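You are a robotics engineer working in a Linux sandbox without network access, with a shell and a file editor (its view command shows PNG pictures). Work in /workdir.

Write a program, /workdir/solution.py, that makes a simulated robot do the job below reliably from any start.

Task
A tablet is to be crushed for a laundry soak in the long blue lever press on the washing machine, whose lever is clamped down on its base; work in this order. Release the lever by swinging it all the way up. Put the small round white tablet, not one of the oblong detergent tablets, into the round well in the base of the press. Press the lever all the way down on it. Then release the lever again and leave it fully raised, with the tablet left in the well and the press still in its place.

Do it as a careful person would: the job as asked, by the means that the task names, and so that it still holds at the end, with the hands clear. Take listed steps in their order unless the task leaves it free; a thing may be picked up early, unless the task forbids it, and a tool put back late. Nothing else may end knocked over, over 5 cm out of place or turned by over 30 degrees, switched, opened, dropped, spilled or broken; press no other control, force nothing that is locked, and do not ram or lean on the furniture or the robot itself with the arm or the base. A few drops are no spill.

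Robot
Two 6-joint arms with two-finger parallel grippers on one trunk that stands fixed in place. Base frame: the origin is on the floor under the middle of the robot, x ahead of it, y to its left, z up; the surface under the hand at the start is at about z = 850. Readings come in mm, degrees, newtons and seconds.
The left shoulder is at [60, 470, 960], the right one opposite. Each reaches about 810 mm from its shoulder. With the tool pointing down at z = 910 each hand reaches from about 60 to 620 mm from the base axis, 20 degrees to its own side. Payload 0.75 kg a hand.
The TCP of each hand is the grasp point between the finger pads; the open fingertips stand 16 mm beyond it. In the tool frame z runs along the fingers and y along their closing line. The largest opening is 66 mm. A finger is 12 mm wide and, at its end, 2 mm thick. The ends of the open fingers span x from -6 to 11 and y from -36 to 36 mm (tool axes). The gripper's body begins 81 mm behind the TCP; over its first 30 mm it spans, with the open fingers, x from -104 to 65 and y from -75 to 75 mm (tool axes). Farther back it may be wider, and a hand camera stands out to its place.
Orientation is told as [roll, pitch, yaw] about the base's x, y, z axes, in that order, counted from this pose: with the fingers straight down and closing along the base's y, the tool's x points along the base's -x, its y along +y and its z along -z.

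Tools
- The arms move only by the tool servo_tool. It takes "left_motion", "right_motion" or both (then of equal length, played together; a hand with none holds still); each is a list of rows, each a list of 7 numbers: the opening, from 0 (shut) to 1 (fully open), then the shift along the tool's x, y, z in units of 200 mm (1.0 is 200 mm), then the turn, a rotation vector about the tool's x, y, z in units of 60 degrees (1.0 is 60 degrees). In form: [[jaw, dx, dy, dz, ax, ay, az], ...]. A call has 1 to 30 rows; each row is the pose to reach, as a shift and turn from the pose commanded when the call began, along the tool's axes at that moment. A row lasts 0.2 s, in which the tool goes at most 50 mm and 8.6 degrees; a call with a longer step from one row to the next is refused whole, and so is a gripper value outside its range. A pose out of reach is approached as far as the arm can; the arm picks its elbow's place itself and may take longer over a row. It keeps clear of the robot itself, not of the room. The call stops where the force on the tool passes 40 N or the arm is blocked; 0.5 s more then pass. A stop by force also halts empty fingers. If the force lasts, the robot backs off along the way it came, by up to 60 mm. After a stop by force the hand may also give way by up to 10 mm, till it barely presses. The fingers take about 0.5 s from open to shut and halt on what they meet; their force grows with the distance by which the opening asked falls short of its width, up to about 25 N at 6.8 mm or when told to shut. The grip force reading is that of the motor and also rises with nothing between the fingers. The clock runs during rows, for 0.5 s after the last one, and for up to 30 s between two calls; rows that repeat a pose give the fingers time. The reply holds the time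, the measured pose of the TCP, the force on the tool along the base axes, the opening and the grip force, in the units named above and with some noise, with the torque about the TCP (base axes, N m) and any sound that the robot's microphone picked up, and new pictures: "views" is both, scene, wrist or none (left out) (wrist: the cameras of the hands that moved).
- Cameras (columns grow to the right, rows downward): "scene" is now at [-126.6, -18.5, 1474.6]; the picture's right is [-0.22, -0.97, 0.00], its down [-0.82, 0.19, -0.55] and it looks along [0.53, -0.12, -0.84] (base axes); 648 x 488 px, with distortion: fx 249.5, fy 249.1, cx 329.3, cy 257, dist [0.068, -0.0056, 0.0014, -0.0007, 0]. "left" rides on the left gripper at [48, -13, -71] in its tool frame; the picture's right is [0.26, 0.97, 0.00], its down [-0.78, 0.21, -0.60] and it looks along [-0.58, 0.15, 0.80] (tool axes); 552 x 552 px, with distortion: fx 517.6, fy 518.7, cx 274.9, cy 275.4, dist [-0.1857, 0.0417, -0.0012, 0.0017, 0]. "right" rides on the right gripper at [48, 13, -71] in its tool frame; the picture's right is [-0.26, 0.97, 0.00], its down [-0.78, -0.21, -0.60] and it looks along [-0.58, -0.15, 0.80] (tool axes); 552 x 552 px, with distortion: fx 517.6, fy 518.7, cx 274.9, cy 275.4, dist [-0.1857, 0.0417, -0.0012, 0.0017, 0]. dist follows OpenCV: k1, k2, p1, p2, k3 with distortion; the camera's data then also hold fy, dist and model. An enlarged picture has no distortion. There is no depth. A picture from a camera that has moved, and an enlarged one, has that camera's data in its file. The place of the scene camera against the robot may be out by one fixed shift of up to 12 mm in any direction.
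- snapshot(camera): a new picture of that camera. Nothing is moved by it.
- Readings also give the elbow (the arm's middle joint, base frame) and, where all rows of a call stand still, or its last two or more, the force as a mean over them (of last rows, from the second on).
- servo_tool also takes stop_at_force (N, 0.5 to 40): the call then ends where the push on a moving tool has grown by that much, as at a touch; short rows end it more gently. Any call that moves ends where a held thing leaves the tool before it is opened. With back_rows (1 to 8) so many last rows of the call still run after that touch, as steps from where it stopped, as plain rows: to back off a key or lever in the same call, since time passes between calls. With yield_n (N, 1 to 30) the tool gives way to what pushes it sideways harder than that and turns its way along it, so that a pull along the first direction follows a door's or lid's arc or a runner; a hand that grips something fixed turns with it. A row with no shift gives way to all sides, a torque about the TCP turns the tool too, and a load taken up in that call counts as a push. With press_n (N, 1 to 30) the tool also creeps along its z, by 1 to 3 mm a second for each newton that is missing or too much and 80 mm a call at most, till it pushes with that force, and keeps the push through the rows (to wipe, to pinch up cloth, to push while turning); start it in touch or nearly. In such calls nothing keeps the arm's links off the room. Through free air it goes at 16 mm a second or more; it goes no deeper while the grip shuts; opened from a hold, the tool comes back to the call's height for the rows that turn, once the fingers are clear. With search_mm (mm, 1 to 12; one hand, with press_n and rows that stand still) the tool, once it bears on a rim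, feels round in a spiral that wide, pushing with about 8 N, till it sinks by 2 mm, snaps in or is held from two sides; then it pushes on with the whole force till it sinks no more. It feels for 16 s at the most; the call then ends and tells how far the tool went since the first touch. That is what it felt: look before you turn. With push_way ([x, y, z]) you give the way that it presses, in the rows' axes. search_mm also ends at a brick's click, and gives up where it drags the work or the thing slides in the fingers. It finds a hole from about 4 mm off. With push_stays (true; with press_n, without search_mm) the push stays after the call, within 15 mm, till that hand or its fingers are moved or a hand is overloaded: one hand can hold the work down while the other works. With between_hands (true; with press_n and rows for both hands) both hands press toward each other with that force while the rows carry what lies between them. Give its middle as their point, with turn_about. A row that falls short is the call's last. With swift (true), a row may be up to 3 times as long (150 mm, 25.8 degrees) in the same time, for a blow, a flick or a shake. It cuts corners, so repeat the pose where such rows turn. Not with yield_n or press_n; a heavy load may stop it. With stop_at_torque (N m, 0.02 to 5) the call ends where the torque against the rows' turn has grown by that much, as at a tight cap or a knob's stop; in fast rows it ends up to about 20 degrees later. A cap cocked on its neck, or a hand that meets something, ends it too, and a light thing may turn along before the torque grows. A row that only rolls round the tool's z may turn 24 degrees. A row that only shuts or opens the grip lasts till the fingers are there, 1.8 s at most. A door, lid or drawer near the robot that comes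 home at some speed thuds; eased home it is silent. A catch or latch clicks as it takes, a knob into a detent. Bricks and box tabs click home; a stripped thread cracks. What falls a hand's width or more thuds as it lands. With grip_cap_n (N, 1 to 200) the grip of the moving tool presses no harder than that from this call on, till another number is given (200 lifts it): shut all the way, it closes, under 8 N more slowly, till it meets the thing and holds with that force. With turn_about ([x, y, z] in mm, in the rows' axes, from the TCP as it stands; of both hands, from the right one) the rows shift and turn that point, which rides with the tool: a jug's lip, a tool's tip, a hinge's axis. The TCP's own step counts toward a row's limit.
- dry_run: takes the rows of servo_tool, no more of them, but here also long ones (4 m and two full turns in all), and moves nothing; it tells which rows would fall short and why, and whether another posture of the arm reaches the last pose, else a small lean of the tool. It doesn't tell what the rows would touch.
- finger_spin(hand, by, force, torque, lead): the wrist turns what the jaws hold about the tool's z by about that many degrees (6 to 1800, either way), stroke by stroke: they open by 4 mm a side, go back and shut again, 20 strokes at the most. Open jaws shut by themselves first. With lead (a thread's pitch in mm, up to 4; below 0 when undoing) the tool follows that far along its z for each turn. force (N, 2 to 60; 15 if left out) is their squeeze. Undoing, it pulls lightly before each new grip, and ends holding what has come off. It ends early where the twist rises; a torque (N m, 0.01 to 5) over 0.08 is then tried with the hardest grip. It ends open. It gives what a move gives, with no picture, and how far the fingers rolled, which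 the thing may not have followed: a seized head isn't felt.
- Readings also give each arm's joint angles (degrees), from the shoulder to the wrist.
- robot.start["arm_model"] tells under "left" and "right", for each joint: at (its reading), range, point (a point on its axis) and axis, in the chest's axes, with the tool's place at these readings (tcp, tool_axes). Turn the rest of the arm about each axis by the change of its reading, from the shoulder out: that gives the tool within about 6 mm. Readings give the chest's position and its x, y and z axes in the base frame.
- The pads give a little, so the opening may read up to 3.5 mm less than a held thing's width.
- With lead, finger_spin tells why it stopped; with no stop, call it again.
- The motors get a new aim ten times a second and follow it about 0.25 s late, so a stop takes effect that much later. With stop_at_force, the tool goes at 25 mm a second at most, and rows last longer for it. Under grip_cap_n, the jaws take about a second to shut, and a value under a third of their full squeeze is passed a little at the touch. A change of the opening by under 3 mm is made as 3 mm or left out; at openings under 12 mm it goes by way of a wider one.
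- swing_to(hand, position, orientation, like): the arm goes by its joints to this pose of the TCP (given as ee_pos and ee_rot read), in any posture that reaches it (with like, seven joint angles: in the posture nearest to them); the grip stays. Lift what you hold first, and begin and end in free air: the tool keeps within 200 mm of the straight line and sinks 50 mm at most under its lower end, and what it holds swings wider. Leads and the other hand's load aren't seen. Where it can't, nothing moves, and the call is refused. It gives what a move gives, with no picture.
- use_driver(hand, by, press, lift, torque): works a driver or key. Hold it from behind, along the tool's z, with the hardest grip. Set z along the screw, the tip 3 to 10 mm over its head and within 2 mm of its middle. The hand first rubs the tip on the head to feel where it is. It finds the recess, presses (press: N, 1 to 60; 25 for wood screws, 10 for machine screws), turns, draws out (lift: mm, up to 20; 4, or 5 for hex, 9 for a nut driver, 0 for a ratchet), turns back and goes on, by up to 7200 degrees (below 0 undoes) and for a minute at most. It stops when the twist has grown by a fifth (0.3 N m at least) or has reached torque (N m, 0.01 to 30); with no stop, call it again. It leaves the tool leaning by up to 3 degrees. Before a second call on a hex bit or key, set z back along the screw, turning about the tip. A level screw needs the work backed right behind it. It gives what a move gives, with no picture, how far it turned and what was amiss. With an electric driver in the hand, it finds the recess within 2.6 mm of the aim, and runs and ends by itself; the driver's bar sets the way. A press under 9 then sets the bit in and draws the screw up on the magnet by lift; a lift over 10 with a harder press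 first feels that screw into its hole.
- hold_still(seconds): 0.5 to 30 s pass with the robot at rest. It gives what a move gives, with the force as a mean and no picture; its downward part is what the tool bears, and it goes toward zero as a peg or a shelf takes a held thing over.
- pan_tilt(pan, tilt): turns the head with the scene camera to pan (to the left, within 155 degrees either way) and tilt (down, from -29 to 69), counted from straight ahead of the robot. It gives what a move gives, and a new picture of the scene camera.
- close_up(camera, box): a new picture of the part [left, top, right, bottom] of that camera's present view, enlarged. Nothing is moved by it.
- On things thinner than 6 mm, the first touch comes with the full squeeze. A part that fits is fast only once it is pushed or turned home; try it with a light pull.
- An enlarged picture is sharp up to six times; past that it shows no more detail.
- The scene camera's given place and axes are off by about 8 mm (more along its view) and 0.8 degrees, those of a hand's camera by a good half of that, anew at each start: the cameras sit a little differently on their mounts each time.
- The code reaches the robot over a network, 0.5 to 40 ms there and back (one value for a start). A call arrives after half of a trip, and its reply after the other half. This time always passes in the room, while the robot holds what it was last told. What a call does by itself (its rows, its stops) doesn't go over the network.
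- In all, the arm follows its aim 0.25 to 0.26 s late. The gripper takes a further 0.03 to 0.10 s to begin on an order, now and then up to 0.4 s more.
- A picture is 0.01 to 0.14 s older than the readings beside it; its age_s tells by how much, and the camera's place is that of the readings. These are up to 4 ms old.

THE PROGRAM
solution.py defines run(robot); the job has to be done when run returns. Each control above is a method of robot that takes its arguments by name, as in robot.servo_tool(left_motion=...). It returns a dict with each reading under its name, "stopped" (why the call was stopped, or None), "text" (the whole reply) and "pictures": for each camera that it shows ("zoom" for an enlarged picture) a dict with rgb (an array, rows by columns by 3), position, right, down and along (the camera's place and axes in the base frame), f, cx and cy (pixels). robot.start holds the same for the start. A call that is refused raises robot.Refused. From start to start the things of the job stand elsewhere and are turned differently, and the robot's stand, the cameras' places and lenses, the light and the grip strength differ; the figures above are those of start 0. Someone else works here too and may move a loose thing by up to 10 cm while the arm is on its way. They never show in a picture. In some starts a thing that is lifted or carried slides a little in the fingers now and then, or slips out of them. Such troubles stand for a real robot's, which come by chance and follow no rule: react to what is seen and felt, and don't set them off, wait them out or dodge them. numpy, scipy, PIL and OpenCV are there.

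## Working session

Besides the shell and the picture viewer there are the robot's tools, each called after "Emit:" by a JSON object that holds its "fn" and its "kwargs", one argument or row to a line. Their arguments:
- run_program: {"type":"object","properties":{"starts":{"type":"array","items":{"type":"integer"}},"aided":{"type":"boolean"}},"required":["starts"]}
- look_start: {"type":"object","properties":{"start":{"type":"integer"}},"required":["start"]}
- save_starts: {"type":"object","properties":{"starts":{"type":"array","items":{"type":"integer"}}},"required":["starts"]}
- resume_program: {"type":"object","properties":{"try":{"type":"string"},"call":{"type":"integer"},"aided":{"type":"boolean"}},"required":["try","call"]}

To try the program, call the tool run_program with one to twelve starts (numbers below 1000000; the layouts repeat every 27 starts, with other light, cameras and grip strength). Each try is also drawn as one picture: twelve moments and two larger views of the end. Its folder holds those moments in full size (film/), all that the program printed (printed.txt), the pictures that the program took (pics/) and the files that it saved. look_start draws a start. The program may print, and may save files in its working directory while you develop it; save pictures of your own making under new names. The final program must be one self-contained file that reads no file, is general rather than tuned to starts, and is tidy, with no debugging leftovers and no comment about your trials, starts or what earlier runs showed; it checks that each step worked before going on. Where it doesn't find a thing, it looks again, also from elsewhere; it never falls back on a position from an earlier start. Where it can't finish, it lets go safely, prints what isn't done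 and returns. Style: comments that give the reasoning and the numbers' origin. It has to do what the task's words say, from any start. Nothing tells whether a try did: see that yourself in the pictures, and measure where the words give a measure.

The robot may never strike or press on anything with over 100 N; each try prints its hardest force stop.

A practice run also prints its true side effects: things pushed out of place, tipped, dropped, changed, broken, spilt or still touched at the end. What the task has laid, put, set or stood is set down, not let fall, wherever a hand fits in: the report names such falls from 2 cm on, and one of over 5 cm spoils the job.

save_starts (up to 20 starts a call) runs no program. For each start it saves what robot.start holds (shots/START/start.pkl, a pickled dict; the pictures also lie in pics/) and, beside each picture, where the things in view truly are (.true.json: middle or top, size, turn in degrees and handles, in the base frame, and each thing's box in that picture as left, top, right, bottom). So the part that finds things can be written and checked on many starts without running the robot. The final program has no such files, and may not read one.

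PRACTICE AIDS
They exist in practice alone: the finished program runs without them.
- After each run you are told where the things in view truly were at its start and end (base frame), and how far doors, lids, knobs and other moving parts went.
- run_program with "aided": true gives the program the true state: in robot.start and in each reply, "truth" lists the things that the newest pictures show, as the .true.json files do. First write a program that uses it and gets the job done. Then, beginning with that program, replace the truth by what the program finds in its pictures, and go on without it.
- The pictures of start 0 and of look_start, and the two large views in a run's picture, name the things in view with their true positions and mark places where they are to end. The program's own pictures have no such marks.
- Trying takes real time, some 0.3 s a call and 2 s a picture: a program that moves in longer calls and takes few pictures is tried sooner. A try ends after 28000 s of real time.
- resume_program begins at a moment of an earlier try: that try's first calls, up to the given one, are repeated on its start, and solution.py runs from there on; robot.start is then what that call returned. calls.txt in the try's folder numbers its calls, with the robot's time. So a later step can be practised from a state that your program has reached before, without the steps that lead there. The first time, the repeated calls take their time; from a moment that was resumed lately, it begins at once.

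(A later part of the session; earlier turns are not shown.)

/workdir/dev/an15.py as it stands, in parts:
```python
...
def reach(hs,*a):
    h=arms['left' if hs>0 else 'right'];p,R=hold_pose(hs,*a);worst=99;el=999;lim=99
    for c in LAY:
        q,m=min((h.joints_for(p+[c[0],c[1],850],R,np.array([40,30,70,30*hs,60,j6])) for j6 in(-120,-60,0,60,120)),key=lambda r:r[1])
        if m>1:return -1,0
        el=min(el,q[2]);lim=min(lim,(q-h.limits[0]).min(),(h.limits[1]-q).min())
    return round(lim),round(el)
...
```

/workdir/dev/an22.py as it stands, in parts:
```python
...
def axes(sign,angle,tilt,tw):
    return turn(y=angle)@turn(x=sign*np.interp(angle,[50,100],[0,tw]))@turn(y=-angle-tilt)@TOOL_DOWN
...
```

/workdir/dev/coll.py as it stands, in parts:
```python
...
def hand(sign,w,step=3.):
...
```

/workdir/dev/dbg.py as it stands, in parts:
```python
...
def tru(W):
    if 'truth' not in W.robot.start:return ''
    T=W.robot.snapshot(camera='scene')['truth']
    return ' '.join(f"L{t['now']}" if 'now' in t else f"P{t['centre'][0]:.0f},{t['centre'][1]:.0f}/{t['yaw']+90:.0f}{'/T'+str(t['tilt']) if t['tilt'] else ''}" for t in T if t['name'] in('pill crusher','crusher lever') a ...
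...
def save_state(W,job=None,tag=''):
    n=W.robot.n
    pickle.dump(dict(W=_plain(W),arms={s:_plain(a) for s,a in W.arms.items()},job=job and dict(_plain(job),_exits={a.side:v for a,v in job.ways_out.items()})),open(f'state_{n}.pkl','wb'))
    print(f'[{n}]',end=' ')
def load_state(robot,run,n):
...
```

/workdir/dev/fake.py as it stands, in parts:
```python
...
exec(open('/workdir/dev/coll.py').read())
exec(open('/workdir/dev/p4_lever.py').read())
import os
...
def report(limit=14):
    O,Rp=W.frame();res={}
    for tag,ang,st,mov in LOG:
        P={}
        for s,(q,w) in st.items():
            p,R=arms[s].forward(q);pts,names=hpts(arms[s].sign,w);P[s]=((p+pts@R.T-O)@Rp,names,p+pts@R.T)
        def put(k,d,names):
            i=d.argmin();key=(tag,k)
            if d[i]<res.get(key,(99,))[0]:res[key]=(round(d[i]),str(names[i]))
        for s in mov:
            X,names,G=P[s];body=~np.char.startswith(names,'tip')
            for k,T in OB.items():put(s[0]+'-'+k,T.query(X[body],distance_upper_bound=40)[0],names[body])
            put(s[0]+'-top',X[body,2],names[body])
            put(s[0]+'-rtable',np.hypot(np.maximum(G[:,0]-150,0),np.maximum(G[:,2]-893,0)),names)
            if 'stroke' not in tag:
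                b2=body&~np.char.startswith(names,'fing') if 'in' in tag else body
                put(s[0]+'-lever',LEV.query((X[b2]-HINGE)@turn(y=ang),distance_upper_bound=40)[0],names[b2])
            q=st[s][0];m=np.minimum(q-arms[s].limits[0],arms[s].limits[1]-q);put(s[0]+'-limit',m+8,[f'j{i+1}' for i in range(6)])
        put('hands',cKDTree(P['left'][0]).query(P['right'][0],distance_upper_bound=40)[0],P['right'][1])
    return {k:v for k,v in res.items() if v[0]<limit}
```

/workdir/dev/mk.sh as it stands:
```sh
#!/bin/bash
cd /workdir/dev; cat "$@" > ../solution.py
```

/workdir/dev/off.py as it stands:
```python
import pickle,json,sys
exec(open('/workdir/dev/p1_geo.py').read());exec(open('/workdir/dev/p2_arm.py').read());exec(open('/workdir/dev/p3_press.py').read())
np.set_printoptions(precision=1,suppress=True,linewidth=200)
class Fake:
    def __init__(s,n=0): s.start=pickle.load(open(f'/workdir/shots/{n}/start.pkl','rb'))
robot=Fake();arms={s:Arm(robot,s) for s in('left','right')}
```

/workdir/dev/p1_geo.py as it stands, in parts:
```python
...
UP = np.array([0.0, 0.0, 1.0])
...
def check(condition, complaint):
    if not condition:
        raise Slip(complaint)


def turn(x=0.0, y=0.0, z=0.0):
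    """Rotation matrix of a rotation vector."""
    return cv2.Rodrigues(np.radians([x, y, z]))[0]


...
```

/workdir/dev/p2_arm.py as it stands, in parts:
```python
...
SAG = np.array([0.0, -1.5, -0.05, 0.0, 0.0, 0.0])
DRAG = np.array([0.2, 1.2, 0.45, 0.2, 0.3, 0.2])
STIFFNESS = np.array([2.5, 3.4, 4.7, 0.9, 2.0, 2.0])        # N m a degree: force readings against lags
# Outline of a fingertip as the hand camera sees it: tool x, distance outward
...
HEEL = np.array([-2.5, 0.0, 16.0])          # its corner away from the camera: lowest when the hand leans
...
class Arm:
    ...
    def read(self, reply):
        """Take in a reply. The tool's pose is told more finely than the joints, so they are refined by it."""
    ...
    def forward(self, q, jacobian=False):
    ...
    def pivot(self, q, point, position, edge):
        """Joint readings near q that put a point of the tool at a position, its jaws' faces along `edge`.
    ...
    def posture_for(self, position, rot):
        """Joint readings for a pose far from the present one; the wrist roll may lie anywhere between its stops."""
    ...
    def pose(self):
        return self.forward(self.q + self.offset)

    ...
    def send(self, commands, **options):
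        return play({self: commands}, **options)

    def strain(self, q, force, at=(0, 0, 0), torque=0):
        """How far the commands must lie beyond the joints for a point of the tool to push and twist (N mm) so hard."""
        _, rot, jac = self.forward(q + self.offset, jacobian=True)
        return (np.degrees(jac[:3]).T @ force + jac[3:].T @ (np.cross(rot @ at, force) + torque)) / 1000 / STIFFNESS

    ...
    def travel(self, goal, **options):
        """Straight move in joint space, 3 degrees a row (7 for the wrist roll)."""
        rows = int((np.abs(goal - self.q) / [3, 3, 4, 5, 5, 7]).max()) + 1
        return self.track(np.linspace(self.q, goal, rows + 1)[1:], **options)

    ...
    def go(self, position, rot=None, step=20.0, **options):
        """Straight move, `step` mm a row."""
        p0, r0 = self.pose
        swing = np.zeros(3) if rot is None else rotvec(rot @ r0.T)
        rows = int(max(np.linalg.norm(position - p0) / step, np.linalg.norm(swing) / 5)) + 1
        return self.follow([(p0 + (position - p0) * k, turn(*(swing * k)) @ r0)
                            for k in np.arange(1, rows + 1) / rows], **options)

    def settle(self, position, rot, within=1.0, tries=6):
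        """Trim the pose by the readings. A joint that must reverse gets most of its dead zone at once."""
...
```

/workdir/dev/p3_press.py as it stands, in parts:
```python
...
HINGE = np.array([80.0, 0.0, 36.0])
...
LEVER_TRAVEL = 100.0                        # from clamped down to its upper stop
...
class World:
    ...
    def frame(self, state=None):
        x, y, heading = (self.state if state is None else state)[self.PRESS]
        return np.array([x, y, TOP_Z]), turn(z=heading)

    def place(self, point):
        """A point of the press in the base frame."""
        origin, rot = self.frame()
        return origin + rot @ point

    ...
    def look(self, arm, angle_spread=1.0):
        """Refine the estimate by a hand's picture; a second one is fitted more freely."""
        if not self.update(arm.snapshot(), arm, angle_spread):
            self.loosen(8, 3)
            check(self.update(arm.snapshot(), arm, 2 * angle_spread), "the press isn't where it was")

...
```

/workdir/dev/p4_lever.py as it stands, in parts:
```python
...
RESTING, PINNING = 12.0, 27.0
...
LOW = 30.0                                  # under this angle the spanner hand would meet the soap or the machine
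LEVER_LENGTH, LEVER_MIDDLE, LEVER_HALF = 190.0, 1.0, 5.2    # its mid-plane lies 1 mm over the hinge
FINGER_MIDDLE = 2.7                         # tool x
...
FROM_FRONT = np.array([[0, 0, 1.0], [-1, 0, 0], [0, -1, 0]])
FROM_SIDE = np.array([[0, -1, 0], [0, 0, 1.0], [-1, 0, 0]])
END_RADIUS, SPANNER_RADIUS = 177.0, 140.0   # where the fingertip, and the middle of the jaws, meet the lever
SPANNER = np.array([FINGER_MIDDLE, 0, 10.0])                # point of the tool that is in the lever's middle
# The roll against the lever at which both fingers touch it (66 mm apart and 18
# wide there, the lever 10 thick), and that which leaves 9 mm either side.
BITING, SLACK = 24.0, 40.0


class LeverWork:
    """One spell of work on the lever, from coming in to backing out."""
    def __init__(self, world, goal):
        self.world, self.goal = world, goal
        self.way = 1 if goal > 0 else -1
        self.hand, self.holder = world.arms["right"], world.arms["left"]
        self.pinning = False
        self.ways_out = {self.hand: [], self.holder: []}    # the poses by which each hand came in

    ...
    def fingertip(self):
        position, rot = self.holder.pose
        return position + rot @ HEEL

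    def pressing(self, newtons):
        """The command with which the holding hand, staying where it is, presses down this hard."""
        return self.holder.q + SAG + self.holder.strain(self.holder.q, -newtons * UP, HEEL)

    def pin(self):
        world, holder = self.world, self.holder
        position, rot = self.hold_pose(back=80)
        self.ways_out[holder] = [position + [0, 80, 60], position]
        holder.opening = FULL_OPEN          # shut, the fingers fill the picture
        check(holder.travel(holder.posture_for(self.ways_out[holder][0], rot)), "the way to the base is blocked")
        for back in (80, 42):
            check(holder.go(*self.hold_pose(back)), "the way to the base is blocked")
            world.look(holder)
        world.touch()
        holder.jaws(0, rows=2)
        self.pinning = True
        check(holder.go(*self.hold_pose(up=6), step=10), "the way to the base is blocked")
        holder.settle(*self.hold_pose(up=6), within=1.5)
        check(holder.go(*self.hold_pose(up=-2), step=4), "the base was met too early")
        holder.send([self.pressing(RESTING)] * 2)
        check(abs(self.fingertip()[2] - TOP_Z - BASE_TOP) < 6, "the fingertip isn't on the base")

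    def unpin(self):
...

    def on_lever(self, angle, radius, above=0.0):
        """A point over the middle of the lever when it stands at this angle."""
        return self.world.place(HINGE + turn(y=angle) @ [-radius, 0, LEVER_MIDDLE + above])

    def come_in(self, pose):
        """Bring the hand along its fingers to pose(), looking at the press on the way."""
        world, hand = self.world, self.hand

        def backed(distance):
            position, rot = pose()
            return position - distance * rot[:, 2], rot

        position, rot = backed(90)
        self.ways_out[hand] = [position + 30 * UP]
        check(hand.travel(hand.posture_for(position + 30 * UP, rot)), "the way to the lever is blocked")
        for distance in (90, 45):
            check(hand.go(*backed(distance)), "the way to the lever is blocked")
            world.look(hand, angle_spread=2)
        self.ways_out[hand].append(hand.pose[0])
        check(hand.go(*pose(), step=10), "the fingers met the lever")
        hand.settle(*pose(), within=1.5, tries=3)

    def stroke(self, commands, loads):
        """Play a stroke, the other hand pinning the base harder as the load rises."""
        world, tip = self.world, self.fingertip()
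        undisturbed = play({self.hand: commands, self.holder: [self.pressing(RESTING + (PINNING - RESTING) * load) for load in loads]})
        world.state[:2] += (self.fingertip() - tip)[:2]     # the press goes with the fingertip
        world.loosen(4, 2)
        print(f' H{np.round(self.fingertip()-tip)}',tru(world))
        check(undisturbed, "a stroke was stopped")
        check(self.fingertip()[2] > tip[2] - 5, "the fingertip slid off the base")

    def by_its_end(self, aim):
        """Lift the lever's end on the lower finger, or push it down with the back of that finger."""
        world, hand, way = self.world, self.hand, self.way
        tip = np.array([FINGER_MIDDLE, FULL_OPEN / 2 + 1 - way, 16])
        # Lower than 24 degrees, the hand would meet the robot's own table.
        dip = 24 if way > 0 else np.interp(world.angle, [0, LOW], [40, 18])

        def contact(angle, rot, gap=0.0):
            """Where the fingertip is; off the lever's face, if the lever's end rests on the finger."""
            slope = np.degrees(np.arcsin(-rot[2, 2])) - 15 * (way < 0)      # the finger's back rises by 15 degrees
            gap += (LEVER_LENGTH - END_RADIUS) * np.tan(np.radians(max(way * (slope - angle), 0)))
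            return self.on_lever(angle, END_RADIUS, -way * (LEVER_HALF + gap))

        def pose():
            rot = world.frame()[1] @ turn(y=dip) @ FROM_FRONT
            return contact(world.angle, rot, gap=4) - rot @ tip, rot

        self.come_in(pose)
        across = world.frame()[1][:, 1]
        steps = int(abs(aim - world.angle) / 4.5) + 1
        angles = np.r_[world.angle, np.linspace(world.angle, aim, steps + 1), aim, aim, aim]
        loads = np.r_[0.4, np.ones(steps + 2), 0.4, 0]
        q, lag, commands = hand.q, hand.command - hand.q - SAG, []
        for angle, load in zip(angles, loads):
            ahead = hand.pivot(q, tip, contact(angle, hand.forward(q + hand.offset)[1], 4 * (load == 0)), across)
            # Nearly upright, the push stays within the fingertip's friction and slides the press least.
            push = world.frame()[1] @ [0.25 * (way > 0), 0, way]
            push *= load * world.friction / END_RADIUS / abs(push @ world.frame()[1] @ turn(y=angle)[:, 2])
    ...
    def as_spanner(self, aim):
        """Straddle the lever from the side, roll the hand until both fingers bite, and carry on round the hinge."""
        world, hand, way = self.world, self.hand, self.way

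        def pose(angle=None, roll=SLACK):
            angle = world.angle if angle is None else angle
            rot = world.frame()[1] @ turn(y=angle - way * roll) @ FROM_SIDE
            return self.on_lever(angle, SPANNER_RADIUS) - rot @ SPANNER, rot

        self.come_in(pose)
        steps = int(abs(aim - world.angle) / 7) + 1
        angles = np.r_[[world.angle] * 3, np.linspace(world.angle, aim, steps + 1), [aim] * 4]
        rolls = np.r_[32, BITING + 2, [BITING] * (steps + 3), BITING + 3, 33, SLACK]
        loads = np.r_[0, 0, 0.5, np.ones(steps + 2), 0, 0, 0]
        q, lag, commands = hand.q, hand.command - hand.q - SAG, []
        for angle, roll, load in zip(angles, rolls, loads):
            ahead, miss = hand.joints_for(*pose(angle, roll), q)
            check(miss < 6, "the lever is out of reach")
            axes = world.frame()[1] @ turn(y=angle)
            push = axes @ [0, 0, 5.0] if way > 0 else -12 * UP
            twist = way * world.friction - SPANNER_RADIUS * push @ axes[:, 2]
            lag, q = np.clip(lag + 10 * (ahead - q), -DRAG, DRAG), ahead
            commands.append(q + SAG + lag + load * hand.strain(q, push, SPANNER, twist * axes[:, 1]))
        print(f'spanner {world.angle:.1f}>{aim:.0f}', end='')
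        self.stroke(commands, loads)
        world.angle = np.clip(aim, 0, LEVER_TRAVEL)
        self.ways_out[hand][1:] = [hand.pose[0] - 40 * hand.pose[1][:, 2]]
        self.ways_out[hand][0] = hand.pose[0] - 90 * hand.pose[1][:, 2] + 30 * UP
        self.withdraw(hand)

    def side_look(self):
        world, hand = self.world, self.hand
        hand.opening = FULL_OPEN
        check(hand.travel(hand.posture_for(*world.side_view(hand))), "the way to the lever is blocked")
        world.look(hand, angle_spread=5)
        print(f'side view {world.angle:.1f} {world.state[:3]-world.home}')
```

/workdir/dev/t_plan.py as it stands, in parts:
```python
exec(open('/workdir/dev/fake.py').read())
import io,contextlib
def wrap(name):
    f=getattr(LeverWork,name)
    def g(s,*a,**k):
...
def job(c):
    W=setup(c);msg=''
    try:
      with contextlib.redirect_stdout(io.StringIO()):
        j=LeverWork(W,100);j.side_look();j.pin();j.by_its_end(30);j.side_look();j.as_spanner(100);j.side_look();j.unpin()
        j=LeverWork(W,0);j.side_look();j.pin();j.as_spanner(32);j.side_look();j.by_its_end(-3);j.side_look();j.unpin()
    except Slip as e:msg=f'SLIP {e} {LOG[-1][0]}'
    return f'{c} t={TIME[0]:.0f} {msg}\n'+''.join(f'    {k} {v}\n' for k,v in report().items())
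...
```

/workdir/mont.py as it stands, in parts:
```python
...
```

Emit:
{"fn": "resume_program", "kwargs": {
  "try": "039_start8",
  "call": 32,
  "aided": true
}}

```text
start 8: the program ran to its end; ended at 72 s after 27 calls; force stops 0; side effects: crusher lever is still touched; picture: runs/041_start8/film.png
truly, at the start (base frame, mm): crusher lever middle [487.0, 3.0, 885.0], turned to 0.0 degrees (shut -100.0, open 0.0); tablet middle [480.0, -117.0, 879.0], turned 90.0 degrees; pill crusher top [520.0, 3.0, 863.0], turned -90.0 degrees; gall soap bar middle [480.0, -117.0, 863.0], turned 90.0 degrees; button middle [500.0, 103.0, 852.0], turned 90.0 degrees; pill crusher middle [490.0, 3.0, 872.0], turned -90.0 degrees; washing machine program dial middle [349.0, -115.0, 776.0], turned to -0.0 degrees (shut 0.0, open 315.0); washing machine soap drawer middle [440.0, 66.0, 770.0], slid to 0.0 (shut 0.0, open 200.0); tumble dryer start button middle [337.0, 255.0, 760.0], slid to -0.0 (shut 0.0, open 2.0); washing machine power button middle [357.0, -270.0, 760.0], slid to -0.0 (shut 0.0, open 2.0)
truly, at the end (base frame, mm): crusher lever middle [497.0, 4.0, 927.0], turned to -29.7 degrees (shut -100.0, open 0.0); tablet middle [480.0, -117.0, 879.0], turned 90.0 degrees; pill crusher middle [490.0, 4.0, 872.0], turned -90.0 degrees; washing machine soap drawer middle [440.0, 66.0, 770.0], slid to 0.0 (shut 0.0, open 200.0); gall soap bar middle [480.0, -117.0, 863.0], turned 90.0 degrees; washing machine program dial middle [349.0, -115.0, 776.0], turned to -0.0 degrees (shut 0.0, open 315.0); dosing cup middle [650.0, 143.0, 880.0], turned 90.0 degrees; laundry liquid bottle middle [750.0, 23.0, 959.0], turned -90.0 degrees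; bottle cap middle [750.0, 23.0, 1063.0], turned -90.0 degrees; cleaning cloth middle [518.0, 352.0, 853.0], its own corners [[629.0, 238.0, 854.0], [634.0, 455.0, 853.0], [414.0, 462.0, 854.0], [409.0, 244.0, 853.0]], 100% lying open; sponge middle [550.0, -330.0, 866.0]; tablet tub middle [770.0, -197.0, 872.0], turned 90.0 degrees; detergent tablet middle [791.0, -167.0, 861.0], turned 96.0 degrees; detergent tablet middle [791.0, -227.0, 861.0], turned 90.0 degrees; washer tap middle [883.0, -50.0, 1020.0], turned to 90.0 degrees (shut 0.0, open 90.0)
truly, parts that move: crusher lever turns from -100 (shut) to 0 (open) degrees: 0 at the start, -30.2 to 0 on the way, -29.7 at the end; washing machine program dial turns from 0 (shut) to 315 (open) degrees: -0 at the start, -0 to -0 on the way, -0 at the end; washing machine soap drawer slides from 0 (shut) to 200 (open) mm: 0 at the start, 0 to 0 on the way, 0 at the end; tumble dryer start button slides from 0 (shut) to 2 (open) mm: -0 at the start, -0 to -0 on the way, -0 at the end; washing machine power button slides from 0 (shut) to 2 (open) mm: -0 at the start, -0 to -0 on the way, -0 at the end; washer tap turns from 0 (shut) to 90 (open) degrees: 90 at the start, 90 to 90 on the way, 90 at the end
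spanner 31.4>922 lag [-0.2 -2.1 -0.6  0.5  0.3  1. ] F [-2.2 -0.5 -6.1] T [ 0. -2. -2.] 65.8 q6 -126.7 | H [-0.1  0.2 -0. ] L-29.6 P490,4/0
4 lag [-0.2 -2.2 -0.6  0.6  0.3  2.3] F [ 3.2  2.1 -7.8] T [ 4. -4.  2.] 66.0 q6 -126.1 | H [-0.1  0.2 -0. ] L-29.6 P490,4/0
5 lag [-0.2 -2.2 -0.6  0.6  0.3  3.2] F [ 2.2  2.4 -8.7] T [ 4. -6.  2.] 66.0 q6 -125.9 | H [-0.1  0.2 -0. ] L-29.6 P490,4/0
6 lag [-0.1 -2.2 -0.5  0.7  0.3  4. ] F [ 1.   1.9 -8.3] T [ 4. -9.  2.] 66.0 q6 -125.7 | H [-0.1  0.2 -0. ] L-29.7 P490,4/0
7 lag [-0.2 -2.2 -0.6  0.6  0.4  5.1] F [ 1.1  2.4 -7.6] T [  4. -12.   1.] 66.0 q6 -125.8 | H [-0.1  0.2 -0. ] L-29.7 P489,4/0
8 lag [-0.2 -2.2 -0.5  0.7  0.4  5.9] F [-3.2 -1.6 -8.4] T [  5. -15.   2.] 66.0 q6 -125.7 | H [-0.1  0.2 -0. ] L-29.7 P489,4/0
10 lag [-0.2 -2.1 -0.5  0.7  0.4  7.8] F [-4.1 -2.5 -8.5] T [  4. -19.  -1.] 66.0 q6 -125.5 | H [-0.1  0.2 -0. ] L-29.7 P489,4/0
stopped in row 1 (right hand): the arm was blocked; the commanded pose is now the measured one
12 lag [ 0.  -1.5 -0.   0.   0.   0. ] F [-2.9 -2.4  0.4] T [-1. -1. -2.] 66.0 q6 -125.7 | H [-0.1  0.2 -0. ] L-29.7 P490,4/0
time: 72.0
left_ee_pos: [431.2, 29.9, 875.9]
left_ee_rot: [-50.0, 0.3, -12.9]
left_wrist_force: [-4.5, 1.9, 0.1]
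left_wrist_torque: [0.06, -0.27, 0.18]
left_gripper_width: 0.0
left_gripper_force: 19.9
left_joint angles: [35.6, 40.0, 0.0, 79.4, 59.6, 55.3, -11.1]
left_elbow: [254.0, 331.1, 1151.9]
ri
 H[-0.  0. -0.] L-29.7 P490,4/0
```

```bash
cd /workdir/dev; python3 - <<'EOF'
s=open('p2_arm.py').read()
s=s.replace("STIFFNESS = np.array([2.5, 3.4, 4.7, 0.9, 2.0, 2.0])  ","STIFFNESS = np.array([2.5, 3.4, 4.7, 0.9, 2.0, 0.26]) ")
open('p2_arm.py','w').write(s)
s=open('p4_lever.py').read()
s=s.replace('''            push = axes @ [0, 0, 5.0] if way > 0 else -12 * UP
            twist = way * world.friction - SPANNER_RADIUS * push @ axes[:, 2]
''','''            lean = np.interp(angle, [60, 85], [0, 6]) if way > 0 else np.interp(angle, [30, 70], [4, 10])
            push = axes @ [lean, 0, way * (world.friction - TWIST) / SPANNER_RADIUS]
''').replace("twist * axes[:, 1]","way * TWIST * axes[:, 1]").replace("steps = int(abs(aim - world.angle) / 7) + 1","steps = int(abs(aim - world.angle) / 4.5) + 1")
s=s.replace("END_RADIUS, SPANNER_RADIUS = 177.0, 140.0 ","END_RADIUS, SPANNER_RADIUS = 177.0, 145.0 ")
s=s.replace("BITING, SLACK = 24.0, 40.0\n","""BITING, SLACK = 24.5, 40.0
TWIST = 1300.0                              # N mm: the soft wrist roll lags 5 degrees by it, and counts as blocked from 8 on
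""")
open('p4_lever.py','w').write(s)
EOF
cat > e29.py <<'EOF'
def run(robot):
    W,j=load_state(robot,'039_start8',32)
    try:j.as_spanner(102)
    except Slip as e:print(e);return
    j.side_look();j.unpin();save_state(W,j)
    j=LeverWork(W,0);j.pin();save_state(W,j)
    try:j.as_spanner(38)
    except Slip as e:print(e);return
    j.side_look();save_state(W,j)
EOF
./mk.sh p1_geo.py p2_arm.py p3_press.py p4_lever.py dbg.py e29.py
```

```text
(no output)
```

Emit:
{"fn": "resume_program", "kwargs": {
  "try": "039_start8",
  "call": 32,
  "aided": true
}}

```text
start 8: the program ran to its end; ended at 64 s after 7 calls; force stops 0; side effects: pill crusher is still touched; picture: runs/042_start8/film.png
truly, at the start (base frame, mm): crusher lever middle [487.0, 3.0, 885.0], turned to 0.0 degrees (shut -100.0, open 0.0); tablet middle [480.0, -117.0, 879.0], turned 90.0 degrees; pill crusher top [520.0, 3.0, 863.0], turned -90.0 degrees; gall soap bar middle [480.0, -117.0, 863.0], turned 90.0 degrees; button middle [500.0, 103.0, 852.0], turned 90.0 degrees; pill crusher middle [490.0, 3.0, 872.0], turned -90.0 degrees; washing machine program dial middle [349.0, -115.0, 776.0], turned to -0.0 degrees (shut 0.0, open 315.0); washing machine soap drawer middle [440.0, 66.0, 770.0], slid to 0.0 (shut 0.0, open 200.0); tumble dryer start button middle [337.0, 255.0, 760.0], slid to -0.0 (shut 0.0, open 2.0); washing machine power button middle [357.0, -270.0, 760.0], slid to -0.0 (shut 0.0, open 2.0)
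truly, at the end (base frame, mm): crusher lever middle [497.0, 4.0, 926.0], turned to -29.7 degrees (shut -100.0, open 0.0); tablet middle [480.0, -117.0, 879.0], turned 90.0 degrees; pill crusher middle [490.0, 4.0, 872.0], turned -90.0 degrees; washing machine soap drawer middle [440.0, 66.0, 770.0], slid to 0.0 (shut 0.0, open 200.0); gall soap bar middle [480.0, -117.0, 863.0], turned 90.0 degrees; washing machine program dial middle [349.0, -115.0, 776.0], turned to -0.0 degrees (shut 0.0, open 315.0); dosing cup middle [650.0, 143.0, 880.0], turned 90.0 degrees; laundry liquid bottle middle [750.0, 23.0, 959.0], turned -90.0 degrees; bottle cap middle [750.0, 23.0, 1063.0], turned -90.0 degrees; cleaning cloth middle [518.0, 352.0, 853.0], its own corners [[629.0, 238.0, 854.0], [634.0, 455.0, 853.0], [414.0, 462.0, 854.0], [409.0, 244.0, 853.0]], 100% lying open; sponge middle [550.0, -330.0, 866.0]; tablet tub middle [770.0, -197.0, 872.0], turned 90.0 degrees; detergent tablet middle [791.0, -167.0, 861.0], turned 96.0 degrees; detergent tablet middle [791.0, -227.0, 861.0], turned 90.0 degrees; washer tap middle [883.0, -50.0, 1020.0], turned to 90.0 degrees (shut 0.0, open 90.0)
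truly, parts that move: crusher lever turns from -100 (shut) to 0 (open) degrees: 0 at the start, -30.2 to 0 on the way, -29.7 at the end; washing machine program dial turns from 0 (shut) to 315 (open) degrees: -0 at the start, -0 to -0 on the way, -0 at the end; washing machine soap drawer slides from 0 (shut) to 200 (open) mm: 0 at the start, 0 to 0 on the way, 0 at the end; tumble dryer start button slides from 0 (shut) to 2 (open) mm: -0 at the start, -0 to -0 on the way, -0 at the end; washing machine power button slides from 0 (shut) to 2 (open) mm: -0 at the start, -0 to -0 on the way, -0 at the end; washer tap turns from 0 (shut) to 90 (open) degrees: 90 at the start, 90 to 90 on the way, 90 at the end
  1r q0.54 z2 a31.2 [491.5  11.6  -0. ];  2r q0.62 z3 a31.1 [491.4  11.3   0.5];the lever is out of reach
```

```bash
cd /workdir/dev; cat > an28.py <<'EOF'
exec(open('/workdir/dev/off.py').read())
exec(open('/workdir/dev/p4_lever.py').read())
h=arms['right']
def sim(c,way,a0,a1,dip,heading):
    O=np.array([*c,850.]);pt=np.array([2.7,34-way,16.])
    spot=np.array([-177,0,1-5.2*way])
    R=turn(z=heading)@turn(y=dip)@FROM_FRONT
    q=h.posture_for(O+HINGE+turn(y=a0)@spot-R@pt,R);q0=q
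    for a in np.linspace(a0,a1,8):
        try:q=h.pivot(q,pt,O+HINGE+turn(y=a)@spot,np.array([0,1.,0]))
        except Slip:return f'fail@{a:.0f}'
    z=h.forward(q)[1][:,2]
    return f'pan{q[0]-q0[0]:+.0f} hd{np.degrees(np.arctan2(z[1],z[0])):+.0f} dip{-np.degrees(np.arcsin(z[2])):.0f}'
for c in[(383,0),(490,3),(475,-50),(462,50),(540,-50)]:
    print(c)
    for way,a0,a1,dip in((1,0,31,24),(1,0,31,34),(1,0,45,34),(-1,34,-4,18),(-1,34,-4,8),(-1,45,20,18),(-1,20,-4,18),(-1,5,-4,35)):
        print('   ',way,a0,a1,dip,[sim(c,way,a0,a1,dip,hd) for hd in(0,-12,-24)])
EOF
python3 an28.py
```

```text
(383, 0)
    1 0 31 24 ['pan+1 hd-0 dip-2', 'pan+1 hd-10 dip-2', 'pan+1 hd-21 dip-2']
    1 0 31 34 ['pan+3 hd-1 dip6', 'pan+3 hd-10 dip6', 'pan+3 hd-19 dip6']
    1 0 45 34 ['pan+1 hd-0 dip-3', 'pan+1 hd-9 dip-3', 'pan+1 hd-18 dip-3']
    -1 34 -4 18 ['pan-13 hd+18 dip65', 'pan-11 hd-11 dip65', 'pan-12 hd-38 dip68']
    -1 34 -4 8 ['pan-5 hd+3 dip44', 'pan-5 hd-14 dip44', 'pan-5 hd-30 dip45']
    -1 45 20 18 ['pan-1 hd+0 dip39', 'pan-1 hd-14 dip39', 'pan-1 hd-28 dip40']
    -1 20 -4 18 ['pan-6 hd+2 dip43', 'pan-5 hd-12 dip43', 'pan-5 hd-27 dip44']
    -1 5 -4 35 ['pan-4 hd+2 dip46', 'pan-4 hd-10 dip47', 'pan-4 hd-23 dip47']
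(490, 3)
    1 0 31 24 ['pan+1 hd-1 dip-2', 'pan+1 hd-11 dip-2', 'pan+1 hd-21 dip-2']
    1 0 31 34 ['pan+3 hd-2 dip6', 'pan+3 hd-11 dip6', 'pan+3 hd-20 dip6']
    1 0 45 34 ['pan+1 hd-1 dip-3', 'pan+1 hd-10 dip-3', 'pan+1 hd-19 dip-3']
    -1 34 -4 18 ['fail@-4', 'pan-11 hd+2 dip65', 'pan-10 hd-24 dip66']
    -1 34 -4 8 ['pan-6 hd+6 dip44', 'pan-5 hd-10 dip44', 'pan-5 hd-27 dip45']
    -1 45 20 18 ['pan-1 hd+1 dip39', 'pan-1 hd-13 dip39', 'pan-1 hd-23 dip42']
    -1 20 -4 18 ['pan-6 hd+7 dip43', 'pan-5 hd-9 dip43', 'pan-5 hd-24 dip44']
    -1 5 -4 35 ['pan-4 hd+5 dip46', 'pan-3 hd-8 dip46', 'pan-3 hd-21 dip47']
(475, -50)
    1 0 31 24 ['pan+1 hd-1 dip-2', 'pan+1 hd-11 dip-2', 'pan+1 hd-21 dip-2']
    1 0 31 34 ['pan+4 hd-2 dip6', 'pan+3 hd-11 dip6', 'pan+3 hd-20 dip6']
    1 0 45 34 ['pan+1 hd-1 dip-3', 'pan+1 hd-10 dip-3', 'pan+1 hd-19 dip-3']
    -1 34 -4 18 ['fail@-4', 'pan-12 hd+3 dip65', 'pan-11 hd-23 dip66']
    -1 34 -4 8 ['pan-6 hd+7 dip44', 'pan-5 hd-10 dip44', 'pan-5 hd-26 dip45']
    -1 45 20 18 ['pan-1 hd+1 dip39', 'pan-1 hd-13 dip39', 'pan-1 hd-27 dip40']
    -1 20 -4 18 ['pan-7 hd+7 dip43', 'pan-6 hd-9 dip43', 'pan-5 hd-24 dip44']
    -1 5 -4 35 ['pan-4 hd+5 dip46', 'pan-4 hd-8 dip46', 'pan-4 hd-21 dip47']
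(462, 50)Traceback (most recent call last):
  File "/workdir/dev/an28.py", line 17, in <module>
    print('   ',way,a0,a1,dip,[sim(c,way,a0,a1,dip,hd) for hd in(0,-12,-24)])
                               ~~~^^^^^^^^^^^^^^^^^^^^
  File "/workdir/dev/an28.py", line 8, in sim
    q=h.posture_for(O+HINGE+turn(y=a0)@spot-R@pt,R);q0=q
  File "<string>", line 147, in posture_for
  File "<string>", line 26, in check
Slip: the right hand can't reach [365.  53. 918.]
```

```bash
cd /workdir/dev; python3 - <<'EOF'
s=open('p4_lever.py').read()
s=s.replace("SPANNER = np.array([FINGER_MIDDLE, 0, 10.0])                # point of the tool that is in the lever's middle","SPANNER = np.array([FINGER_MIDDLE, 0, -5.0])                # point of the tool that is in the lever's near side")
s=s.replace('''    def on_lever(self, angle, radius, above=0.0):
        """A point over the middle of the lever when it stands at this angle."""
        return self.world.place(HINGE + turn(y=angle) @ [-radius, 0, LEVER_MIDDLE + above])
''','''    def on_lever(self, angle, radius, aside=0.0, above=0.0):
        """A point of the lever when it stands at this angle."""
        return self.world.place(HINGE + turn(y=angle) @ [-radius, aside, LEVER_MIDDLE + above])
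''')
s=s.replace("self.on_lever(angle, END_RADIUS, -way * (LEVER_HALF + gap))","self.on_lever(angle, END_RADIUS, above=-way * (LEVER_HALF + gap))")
s=s.replace('''            rot = world.frame()[1] @ turn(y=angle - way * roll) @ FROM_SIDE
            return self.on_lever(angle, SPANNER_RADIUS) - rot @ SPANNER, rot
''','''            # Low down the hand leans over, clear of the soap; high up toward the robot, for reach.
            skew = np.interp(angle, [LOW, LEVER_TRAVEL], [-12, 12])
            rot = world.frame()[1] @ turn(y=angle) @ turn(x=skew) @ turn(y=-way * roll) @ FROM_SIDE
            return self.on_lever(angle, SPANNER_RADIUS, aside=-15) - rot @ SPANNER, rot
''')
s=s.replace('''        # Lower than 24 degrees, the hand would meet the robot's own table.
        dip = 24 if way > 0 else np.interp(world.angle, [0, LOW], [40, 18])
''','''        if way > 0:                         # close to the robot, a flatter hand would meet the robot's own table
            dip = np.interp(world.state[0], [385, 430], [34, 24])
        else:                               # the wrist alone makes the stroke, so the hand ends some 45 degrees steep
            dip = np.interp(world.angle, [0, LOW], [36, 11])
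''')
old=s[s.index("        def backed(distance):"):s.index("        self.ways_out[hand].append(hand.pose[0])")]
new='''        def backed(distance):
            position, rot = pose()
            return position - distance * rot[:, 2] + 0.4 * (distance - 25) * UP, rot

        self.ways_out[hand] = [backed(100)[0]]
        check(hand.travel(hand.posture_for(*backed(100))), "the way to the lever is blocked")
        for distance in (90, 40):
            check(hand.go(*backed(distance)), "the way to the lever is blocked")
            world.look(hand, angle_spread=2)
        check(hand.go(*backed(25)), "the way to the lever is blocked")
'''
s=s.replace(old,new)
open('p4_lever.py','w').write(s)
s=open('t_plan.py').read()
s=s.replace("j.as_spanner(32)","j.as_spanner(33)").replace("j.as_spanner(100)","j.as_spanner(103)")
open('t_plan.py','w').write(s)
s=open('fake.py').read()
s=s.replace("return {k:v for k,v in res.items() if v[0]<limit}","return {k:v for k,v in res.items() if v[0]<limit and k[1]!='l-base'}")
open('fake.py','w').write(s)
EOF
python3 t_plan.py; ./mk.sh p1_geo.py p2_arm.py p3_press.py p4_lever.py dbg.py e29.py
```

```text
(383, 0) t=149 
(400, -50) t=149 
(490, 3) t=151 
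    ('as_span+.withdra', 'r-lever') (8, 'fing1')
(401, 50) t=147 
(462, 50) t=147 
    ('as_span+.withdra', 'r-lever') (8, 'fing1')
(475, -50) t=152 
    ('as_span+.withdra', 'r-lever') (8, 'fing1')
```

Emit:
{"fn": "resume_program", "kwargs": {
  "try": "039_start8",
  "call": 32,
  "aided": true
}}

```text
start 8: the program ran to its end; ended at 69 s after 12 calls; force stops 1, the hardest at 40 N; side effects: crusher lever is still touched; picture: runs/043_start8/film.png
truly, at the start (base frame, mm): crusher lever middle [487.0, 3.0, 885.0], turned to 0.0 degrees (shut -100.0, open 0.0); tablet middle [480.0, -117.0, 879.0], turned 90.0 degrees; pill crusher top [520.0, 3.0, 863.0], turned -90.0 degrees; gall soap bar middle [480.0, -117.0, 863.0], turned 90.0 degrees; button middle [500.0, 103.0, 852.0], turned 90.0 degrees; pill crusher middle [490.0, 3.0, 872.0], turned -90.0 degrees; washing machine program dial middle [349.0, -115.0, 776.0], turned to -0.0 degrees (shut 0.0, open 315.0); washing machine soap drawer middle [440.0, 66.0, 770.0], slid to 0.0 (shut 0.0, open 200.0); tumble dryer start button middle [337.0, 255.0, 760.0], slid to -0.0 (shut 0.0, open 2.0); washing machine power button middle [357.0, -270.0, 760.0], slid to -0.0 (shut 0.0, open 2.0)
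truly, at the end (base frame, mm): crusher lever middle [520.0, 6.0, 951.0], turned to -51.8 degrees (shut -100.0, open 0.0); tablet middle [480.0, -117.0, 879.0], turned 90.0 degrees; pill crusher top [521.0, 6.0, 863.0], turned -90.0 degrees; pill crusher middle [491.0, 6.0, 872.0], turned -90.0 degrees; washing machine soap drawer middle [440.0, 66.0, 770.0], slid to 0.0 (shut 0.0, open 200.0); gall soap bar middle [480.0, -117.0, 863.0], turned 90.0 degrees; washing machine program dial middle [349.0, -115.0, 776.0], turned to -0.0 degrees (shut 0.0, open 315.0); dosing cup middle [650.0, 143.0, 880.0], turned 90.0 degrees; laundry liquid bottle middle [750.0, 23.0, 959.0], turned -90.0 degrees; bottle cap middle [750.0, 23.0, 1063.0], turned -90.0 degrees; cleaning cloth middle [518.0, 352.0, 853.0], its own corners [[629.0, 238.0, 854.0], [634.0, 455.0, 853.0], [414.0, 462.0, 854.0], [409.0, 244.0, 853.0]], 100% lying open; sponge middle [550.0, -330.0, 866.0]; tablet tub middle [770.0, -197.0, 872.0], turned 90.0 degrees; detergent tablet middle [791.0, -167.0, 861.0], turned 96.0 degrees; detergent tablet middle [791.0, -227.0, 861.0], turned 90.0 degrees; washer tap middle [883.0, -50.0, 1020.0], turned to 90.0 degrees (shut 0.0, open 90.0)
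truly, parts that move: crusher lever turns from -100 (shut) to 0 (open) degrees: 0 at the start, -51.8 to 0 on the way, -51.8 at the end; washing machine program dial turns from 0 (shut) to 315 (open) degrees: -0 at the start, -0 to -0 on the way, -0 at the end; washing machine soap drawer slides from 0 (shut) to 200 (open) mm: 0 at the start, 0 to 0 on the way, 0 at the end; tumble dryer start button slides from 0 (shut) to 2 (open) mm: -0 at the start, -0 to -0 on the way, -0 at the end; washing machine power button slides from 0 (shut) to 2 (open) mm: -0 at the start, -0 to -0 on the way, -0 at the end; washer tap turns from 0 (shut) to 90 (open) degrees: 90 at the start, 90 to 90 on the way, 90 at the end; spray bottle trigger turns from 0 (shut) to 20 (open) degrees: -0 at the start, -0 to -0 on the way, -0 at the end
  2r BAD q0.40 z4 a29.7 [491.    9.4  -0.9]
  3r q0.61 z4 a29.0 [491.6   7.3   5.1];spanner 29.0>102stopped in row 12 (left hand): the force on the tool passed its limit at 40 N (the readings are from after the stop); the commanded pose is now the measured one
 H[4. 2. 0.] L-51.8 P491,6/0
a stroke was stopped
```

```bash
cd /workdir; python3 mont.py /tmp/m.png 3 450 runs/043_start8/fit_0*.png; cat dev/t_look.py dev/t_draw.py
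```

```text
exec(open('/workdir/dev/off.py').read())
import glob,time
def redo(f,**kw):
    L=pickle.load(open(f,'rb'));W=World(robot,arms);W.state=L['state'].copy();W.covariance=L['cov'].copy();W.angle=L['angle']
    for s,a in arms.items():a.offset=W.state[W.OFFSETS[s]]
    a=None
    if L['side']:
        a=arms[L['side']];a.q=L['q'];a.width=L['width'];a.mount.position,a.mount.axes=L['mount'];W.looked_from[a.side]=a.q+20
    t=time.time();ok=W.update(L['picture'],a,*L['args'][0],**{**L['args'][1],**kw})
    (cam,ang),e,fit,z,share,qs=W.debug
    return W,f"{L['side']} {ok} {[float(q) for q in qs]} len{e.lengths.sum():.0f} z{z@z:.0f} a{ang:.1f} {W.state[:3]} {time.time()-t:.1f}s"
def one(f):
    W,o=redo(f);return f[14:],o,W.debug[5]
if __name__=='__main__':
  from multiprocessing import Pool
  R=Pool(2).map(one,sorted(sum([glob.glob(f'/workdir/runs/{g}') for g in sys.argv[1:]],[])))
  for f,o,qs in R:
    if max(qs)<.75 or max(qs)-qs[0]>.08:print(f,o)
  print(len(R),np.round(np.percentile([max(r[2]) for r in R],[0,5,25,50,75])*100),np.mean([len(r[2]) for r in R]))
src=open('t_look.py').read();exec(src[:src.index('def one')])
from PIL import Image
out=[]
for f in sys.argv[1:]:
    W,o=redo(f'/workdir/runs/{f}.pkl');(cam,ang),edges,fit,z,share,qs=W.debug;print(f,o)
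    im=cam.picture['rgb'].copy();b=np.clip(blueness(im)*2+60,0,255).astype(np.uint8)
    pts=np.vstack([contour(cam.position,press_parts(ang),edges.marks)[0],edges.rim])
    for (u,v),ft,e,fo in zip(cam.project(pts),fit,edges.expected,edges.found):
        if abs(u)<3000 and abs(v)<3000: cv2.circle(im,(round(u),round(v)),1,(0,255,0) if ft else (255,0,255) if fo else (255,0,0) if e else (255,255,0),-1)
    out.append(np.vstack([im[:330],np.dstack([b]*3)[:330]]))
Image.fromarray(np.hstack(out)).save('/tmp/m.png')
```

View /tmp/m.png

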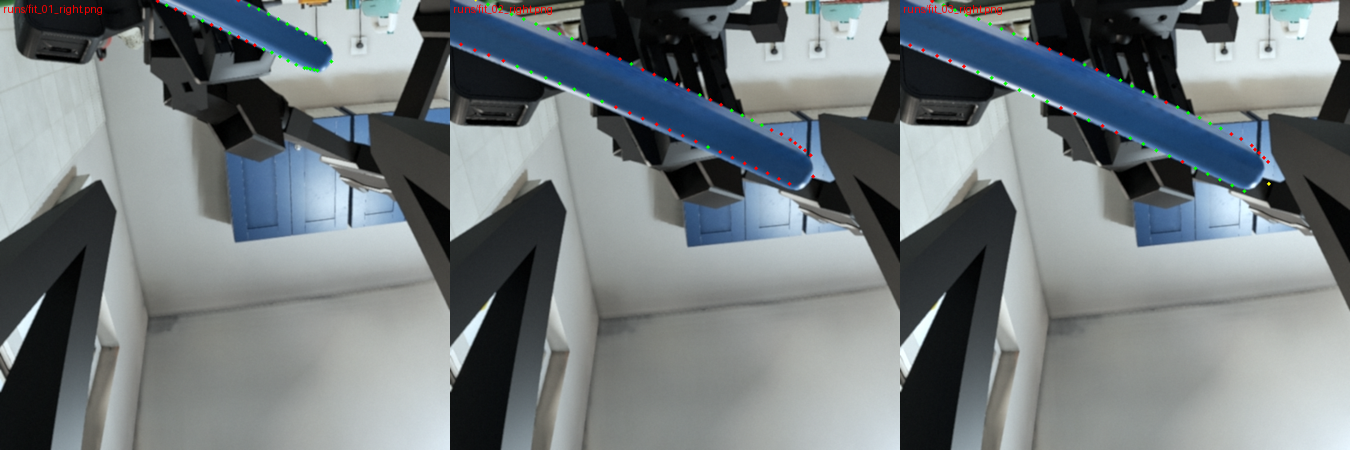

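```bash
cd /workdir/dev; python3 - <<'EOF'
s=open('p4_lever.py').read()
old=s[s.index("    def come_in(self, pose):"):s.index("    def stroke(self")]
new='''    def come_in(self, pose, looks):
        """Bring the hand along its fingers to pose(), looking at the press from (distance, roll) on the way."""
        world, hand = self.world, self.hand

        def backed(distance, roll=0.0):
            position, rot = pose()
            return position - distance * rot[:, 2] + 0.4 * (distance - 25) * UP, rot @ turn(z=roll)

        self.ways_out[hand] = [backed(100)[0]]
        check(hand.travel(hand.posture_for(*backed(*looks[0]))), "the way to the lever is blocked")
        world.look(hand, angle_spread=3)
        for view in looks[1:]:
            check(hand.go(*backed(*view)), "the way to the lever is blocked")
            world.look(hand, angle_spread=2)
        if looks[-1][1]:
            check(hand.travel(hand.posture_for(*backed(looks[-1][0]))), "the hand can't roll")
        check(hand.go(*backed(25)), "the way to the lever is blocked")
        self.ways_out[hand].append(hand.pose[0])
        check(hand.go(*pose(), step=10), "the fingers met the lever")
        hand.settle(*pose(), within=1.5, tries=3)

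'''
s=s.replace(old,new)
s=s.replace('''        self.come_in(pose)
        across''','''        self.come_in(pose, looks=[(100, 0), (40, 0)])
        across''')
s=s.replace('''        self.come_in(pose)
        steps''','''        # From underneath, the camera would see only the lever, against the ceiling: it looks from on top first.
        self.come_in(pose, looks=[(100, 160 - world.angle + way * SLACK)])
        steps''')
s=s.replace('''        return self.holder.q + SAG + self.holder.strain(self.holder.q, -newtons * UP, HEEL)
''','''        return self.holder.q + SAG + self.holder.strain(self.holder.q, self.trim - newtons * UP, HEEL)
''')
s=s.replace('''        holder.send([self.pressing(RESTING)] * 2)
        check(abs''','''        self.trim = np.zeros(3)
        holder.send([self.pressing(RESTING)] * 3)
        self.trim = holder.force - RESTING * UP             # a slanting reading would reach the robot's limit sooner
        print('trim',self.trim)
        check(abs''')
s=s.replace("        self.pinning = False\n        self.ways_out =","        self.pinning, self.trim = False, np.zeros(3)\n        self.ways_out =")
s=s.replace("print(f' H{np.round(self.fingertip()-tip)}',tru(world))","print(f' H{np.round(self.fingertip()-tip)} F{np.round(self.holder.force)}',tru(world))")
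open('p4_lever.py','w').write(s)
s=open('p2_arm.py').read()
s=s.replace('''"""Straight move in joint space, 3 degrees a row (7 for the wrist roll)."""
        rows = int((np.abs(goal - self.q) / [3, 3, 4, 5, 5, 7]).max()) + 1''','''"""Straight move in joint space, some degrees a row."""
        rows = int((np.abs(goal - self.q) / [3, 3, 4, 6, 6, 8]).max()) + 1''')
open('p2_arm.py','w').write(s)
s=open('t_plan.py').read()
s=s.replace("j.by_its_end(30);j.side_look();","j.by_its_end(30);").replace("j.as_spanner(33);j.side_look();","j.as_spanner(33);")
open('t_plan.py','w').write(s)
EOF
python3 t_plan.py
cat > e29.py <<'EOF'
def run(robot):
    W,j=load_state(robot,'039_start8',32)
    j.trim=np.zeros(3);j.holder.send([j.pressing(RESTING)]*3);j.trim=j.holder.force-RESTING*UP;print(j.trim)
    try:j.as_spanner(102)
    except Slip as e:print(e);return
    j.side_look();j.unpin();save_state(W,j)
    j=LeverWork(W,0);j.pin();save_state(W,j)
    try:j.as_spanner(33)
    except Slip as e:print(e);return
    save_state(W,j);j.by_its_end(-3);j.side_look()
EOF
./mk.sh p1_geo.py p2_arm.py p3_press.py p4_lever.py dbg.py e29.py
```

```text
(383, 0) t=144 
    ('as_span+.come_in', 'r-rtable') (9, 'tip1')
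    ('as_span+.come_in', 'r-top') (11, 'fing1')
    ('as_span+.come_in', 'r-lever') (1, 'brk')
    ('as_span+.withdra', 'r-lever') (8, 'fing1')
    ('by_its_-.come_in', 'r-rtable') (8, 'tip1')
    ('by_its_-.come_in', 'r-lever') (4, 'brk')
(400, -50) t=142 
    ('as_span+.come_in', 'r-top') (11, 'fing1')
    ('as_span+.come_in', 'r-lever') (3, 'brk')
    ('as_span+.withdra', 'r-lever') (8, 'fing1')
    ('by_its_-.come_in', 'r-lever') (1, 'brk')
(490, 3) t=142 
    ('as_span+.come_in', 'r-top') (-17, 'fing1')
    ('as_span+.come_in', 'r-lever') (12, 'brk')
    ('as_span+.come_in', 'r-soap') (10, 'brk')
    ('as_span+.withdra', 'r-lever') (8, 'fing1')
    ('by_its_-.come_in', 'r-lever') (0, 'brk')
(401, 50) t=142 
    ('as_span+.come_in', 'r-top') (-2, 'fing1')
    ('as_span+.come_in', 'r-lever') (1, 'brk')
    ('by_its_-.come_in', 'r-lever') (1, 'brk')
(462, 50) t=142 
    ('as_span+.come_in', 'r-top') (-19, 'fing1')
    ('as_span+.come_in', 'r-lever') (6, 'brk')
    ('as_span+.come_in', 'r-soap') (10, 'brk')
    ('as_span+.withdra', 'r-lever') (8, 'fing1')
    ('by_its_-.come_in', 'r-lever') (1, 'brk')
(475, -50) t=143 
    ('as_span+.come_in', 'r-top') (-9, 'fing1')
    ('as_span+.come_in', 'r-soap') (9, 'brk')
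    ('as_span+.withdra', 'r-lever') (8, 'fing1')
    ('by_its_-.come_in', 'r-lever') (1, 'brk')
```

```bash
cd /workdir/dev; sed -i 's/j.by_its_end(30);/j.by_its_end(30);j.side_look();/; s/j.as_spanner(33);/j.as_spanner(33);j.side_look();/' t_plan.py; sed -i 's/save_state(W,j);j.by_its_end(-3)/j.side_look();save_state(W,j);j.by_its_end(-3)/' e29.py; python3 t_plan.py; ./mk.sh p1_geo.py p2_arm.py p3_press.py p4_lever.py dbg.py e29.py
```

```text
(383, 0) t=152 
    ('as_span+.withdra', 'r-lever') (8, 'fing1')
(400, -50) t=151 
    ('as_span+.withdra', 'r-lever') (8, 'fing1')
(490, 3) t=149 
    ('as_span+.withdra', 'r-lever') (8, 'fing1')
(401, 50) t=150 
(462, 50) t=150 
    ('as_span+.withdra', 'r-lever') (8, 'fing1')
(475, -50) t=151 
    ('as_span+.withdra', 'r-lever') (8, 'fing1')
```

Emit:
{"fn": "resume_program", "kwargs": {
  "try": "039_start8",
  "call": 32,
  "aided": true
}}

```text
start 8: the program ran to its end; ended at 72 s after 11 calls; force stops 0; side effects: crusher lever is still touched; picture: runs/044_start8/film.png
truly, at the start (base frame, mm): crusher lever middle [487.0, 3.0, 885.0], turned to 0.0 degrees (shut -100.0, open 0.0); tablet middle [480.0, -117.0, 879.0], turned 90.0 degrees; pill crusher top [520.0, 3.0, 863.0], turned -90.0 degrees; gall soap bar middle [480.0, -117.0, 863.0], turned 90.0 degrees; button middle [500.0, 103.0, 852.0], turned 90.0 degrees; pill crusher middle [490.0, 3.0, 872.0], turned -90.0 degrees; washing machine program dial middle [349.0, -115.0, 776.0], turned to -0.0 degrees (shut 0.0, open 315.0); washing machine soap drawer middle [440.0, 66.0, 770.0], slid to 0.0 (shut 0.0, open 200.0); tumble dryer start button middle [337.0, 255.0, 760.0], slid to -0.0 (shut 0.0, open 2.0); washing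 machine power button middle [357.0, -270.0, 760.0], slid to -0.0 (shut 0.0, open 2.0)
truly, at the end (base frame, mm): crusher lever middle [503.0, 3.0, 932.0], turned to -34.2 degrees (shut -100.0, open 0.0); tablet middle [480.0, -117.0, 879.0], turned 90.0 degrees; pill crusher middle [491.0, 3.0, 872.0], turned -90.0 degrees; washing machine soap drawer middle [440.0, 66.0, 770.0], slid to 0.0 (shut 0.0, open 200.0); gall soap bar middle [480.0, -117.0, 863.0], turned 90.0 degrees; washing machine program dial middle [349.0, -115.0, 776.0], turned to -0.0 degrees (shut 0.0, open 315.0); dosing cup middle [650.0, 143.0, 880.0], turned 90.0 degrees; laundry liquid bottle middle [750.0, 23.0, 959.0], turned -90.0 degrees; bottle cap middle [750.0, 23.0, 1063.0], turned -90.0 degrees; cleaning cloth middle [518.0, 352.0, 853.0], its own corners [[629.0, 238.0, 854.0], [634.0, 455.0, 853.0], [414.0, 462.0, 854.0], [409.0, 244.0, 853.0]], 100% lying open; sponge middle [550.0, -330.0, 866.0]; tablet tub middle [770.0, -197.0, 872.0], turned 90.0 degrees; detergent tablet middle [791.0, -227.0, 861.0], turned 90.0 degrees; washer tap middle [883.0, -50.0, 1020.0], turned to 90.0 degrees (shut 0.0, open 90.0)
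truly, parts that move: crusher lever turns from -100 (shut) to 0 (open) degrees: 0 at the start, -34.2 to 0 on the way, -34.2 at the end; washing machine program dial turns from 0 (shut) to 315 (open) degrees: -0 at the start, -0 to -0 on the way, -0 at the end; washing machine soap drawer slides from 0 (shut) to 200 (open) mm: 0 at the start, 0 to 0 on the way, 0 at the end; tumble dryer start button slides from 0 (shut) to 2 (open) mm: -0 at the start, -0 to -0 on the way, -0 at the end; washing machine power button slides from 0 (shut) to 2 (open) mm: -0 at the start, -0 to -0 on the way, -0 at the end; washer tap turns from 0 (shut) to 90 (open) degrees: 90 at the start, 90 to 90 on the way, 90 at the end
[10.3 -8.   1.9]
spanner 29.9>102stopped in row 8 (right hand): the arm was blocked; the commanded pose is now the measured one
 H[6. 1. 1.] F[-2.  1. -1.] L-34.2 P491,3/0
a stroke was stopped
```

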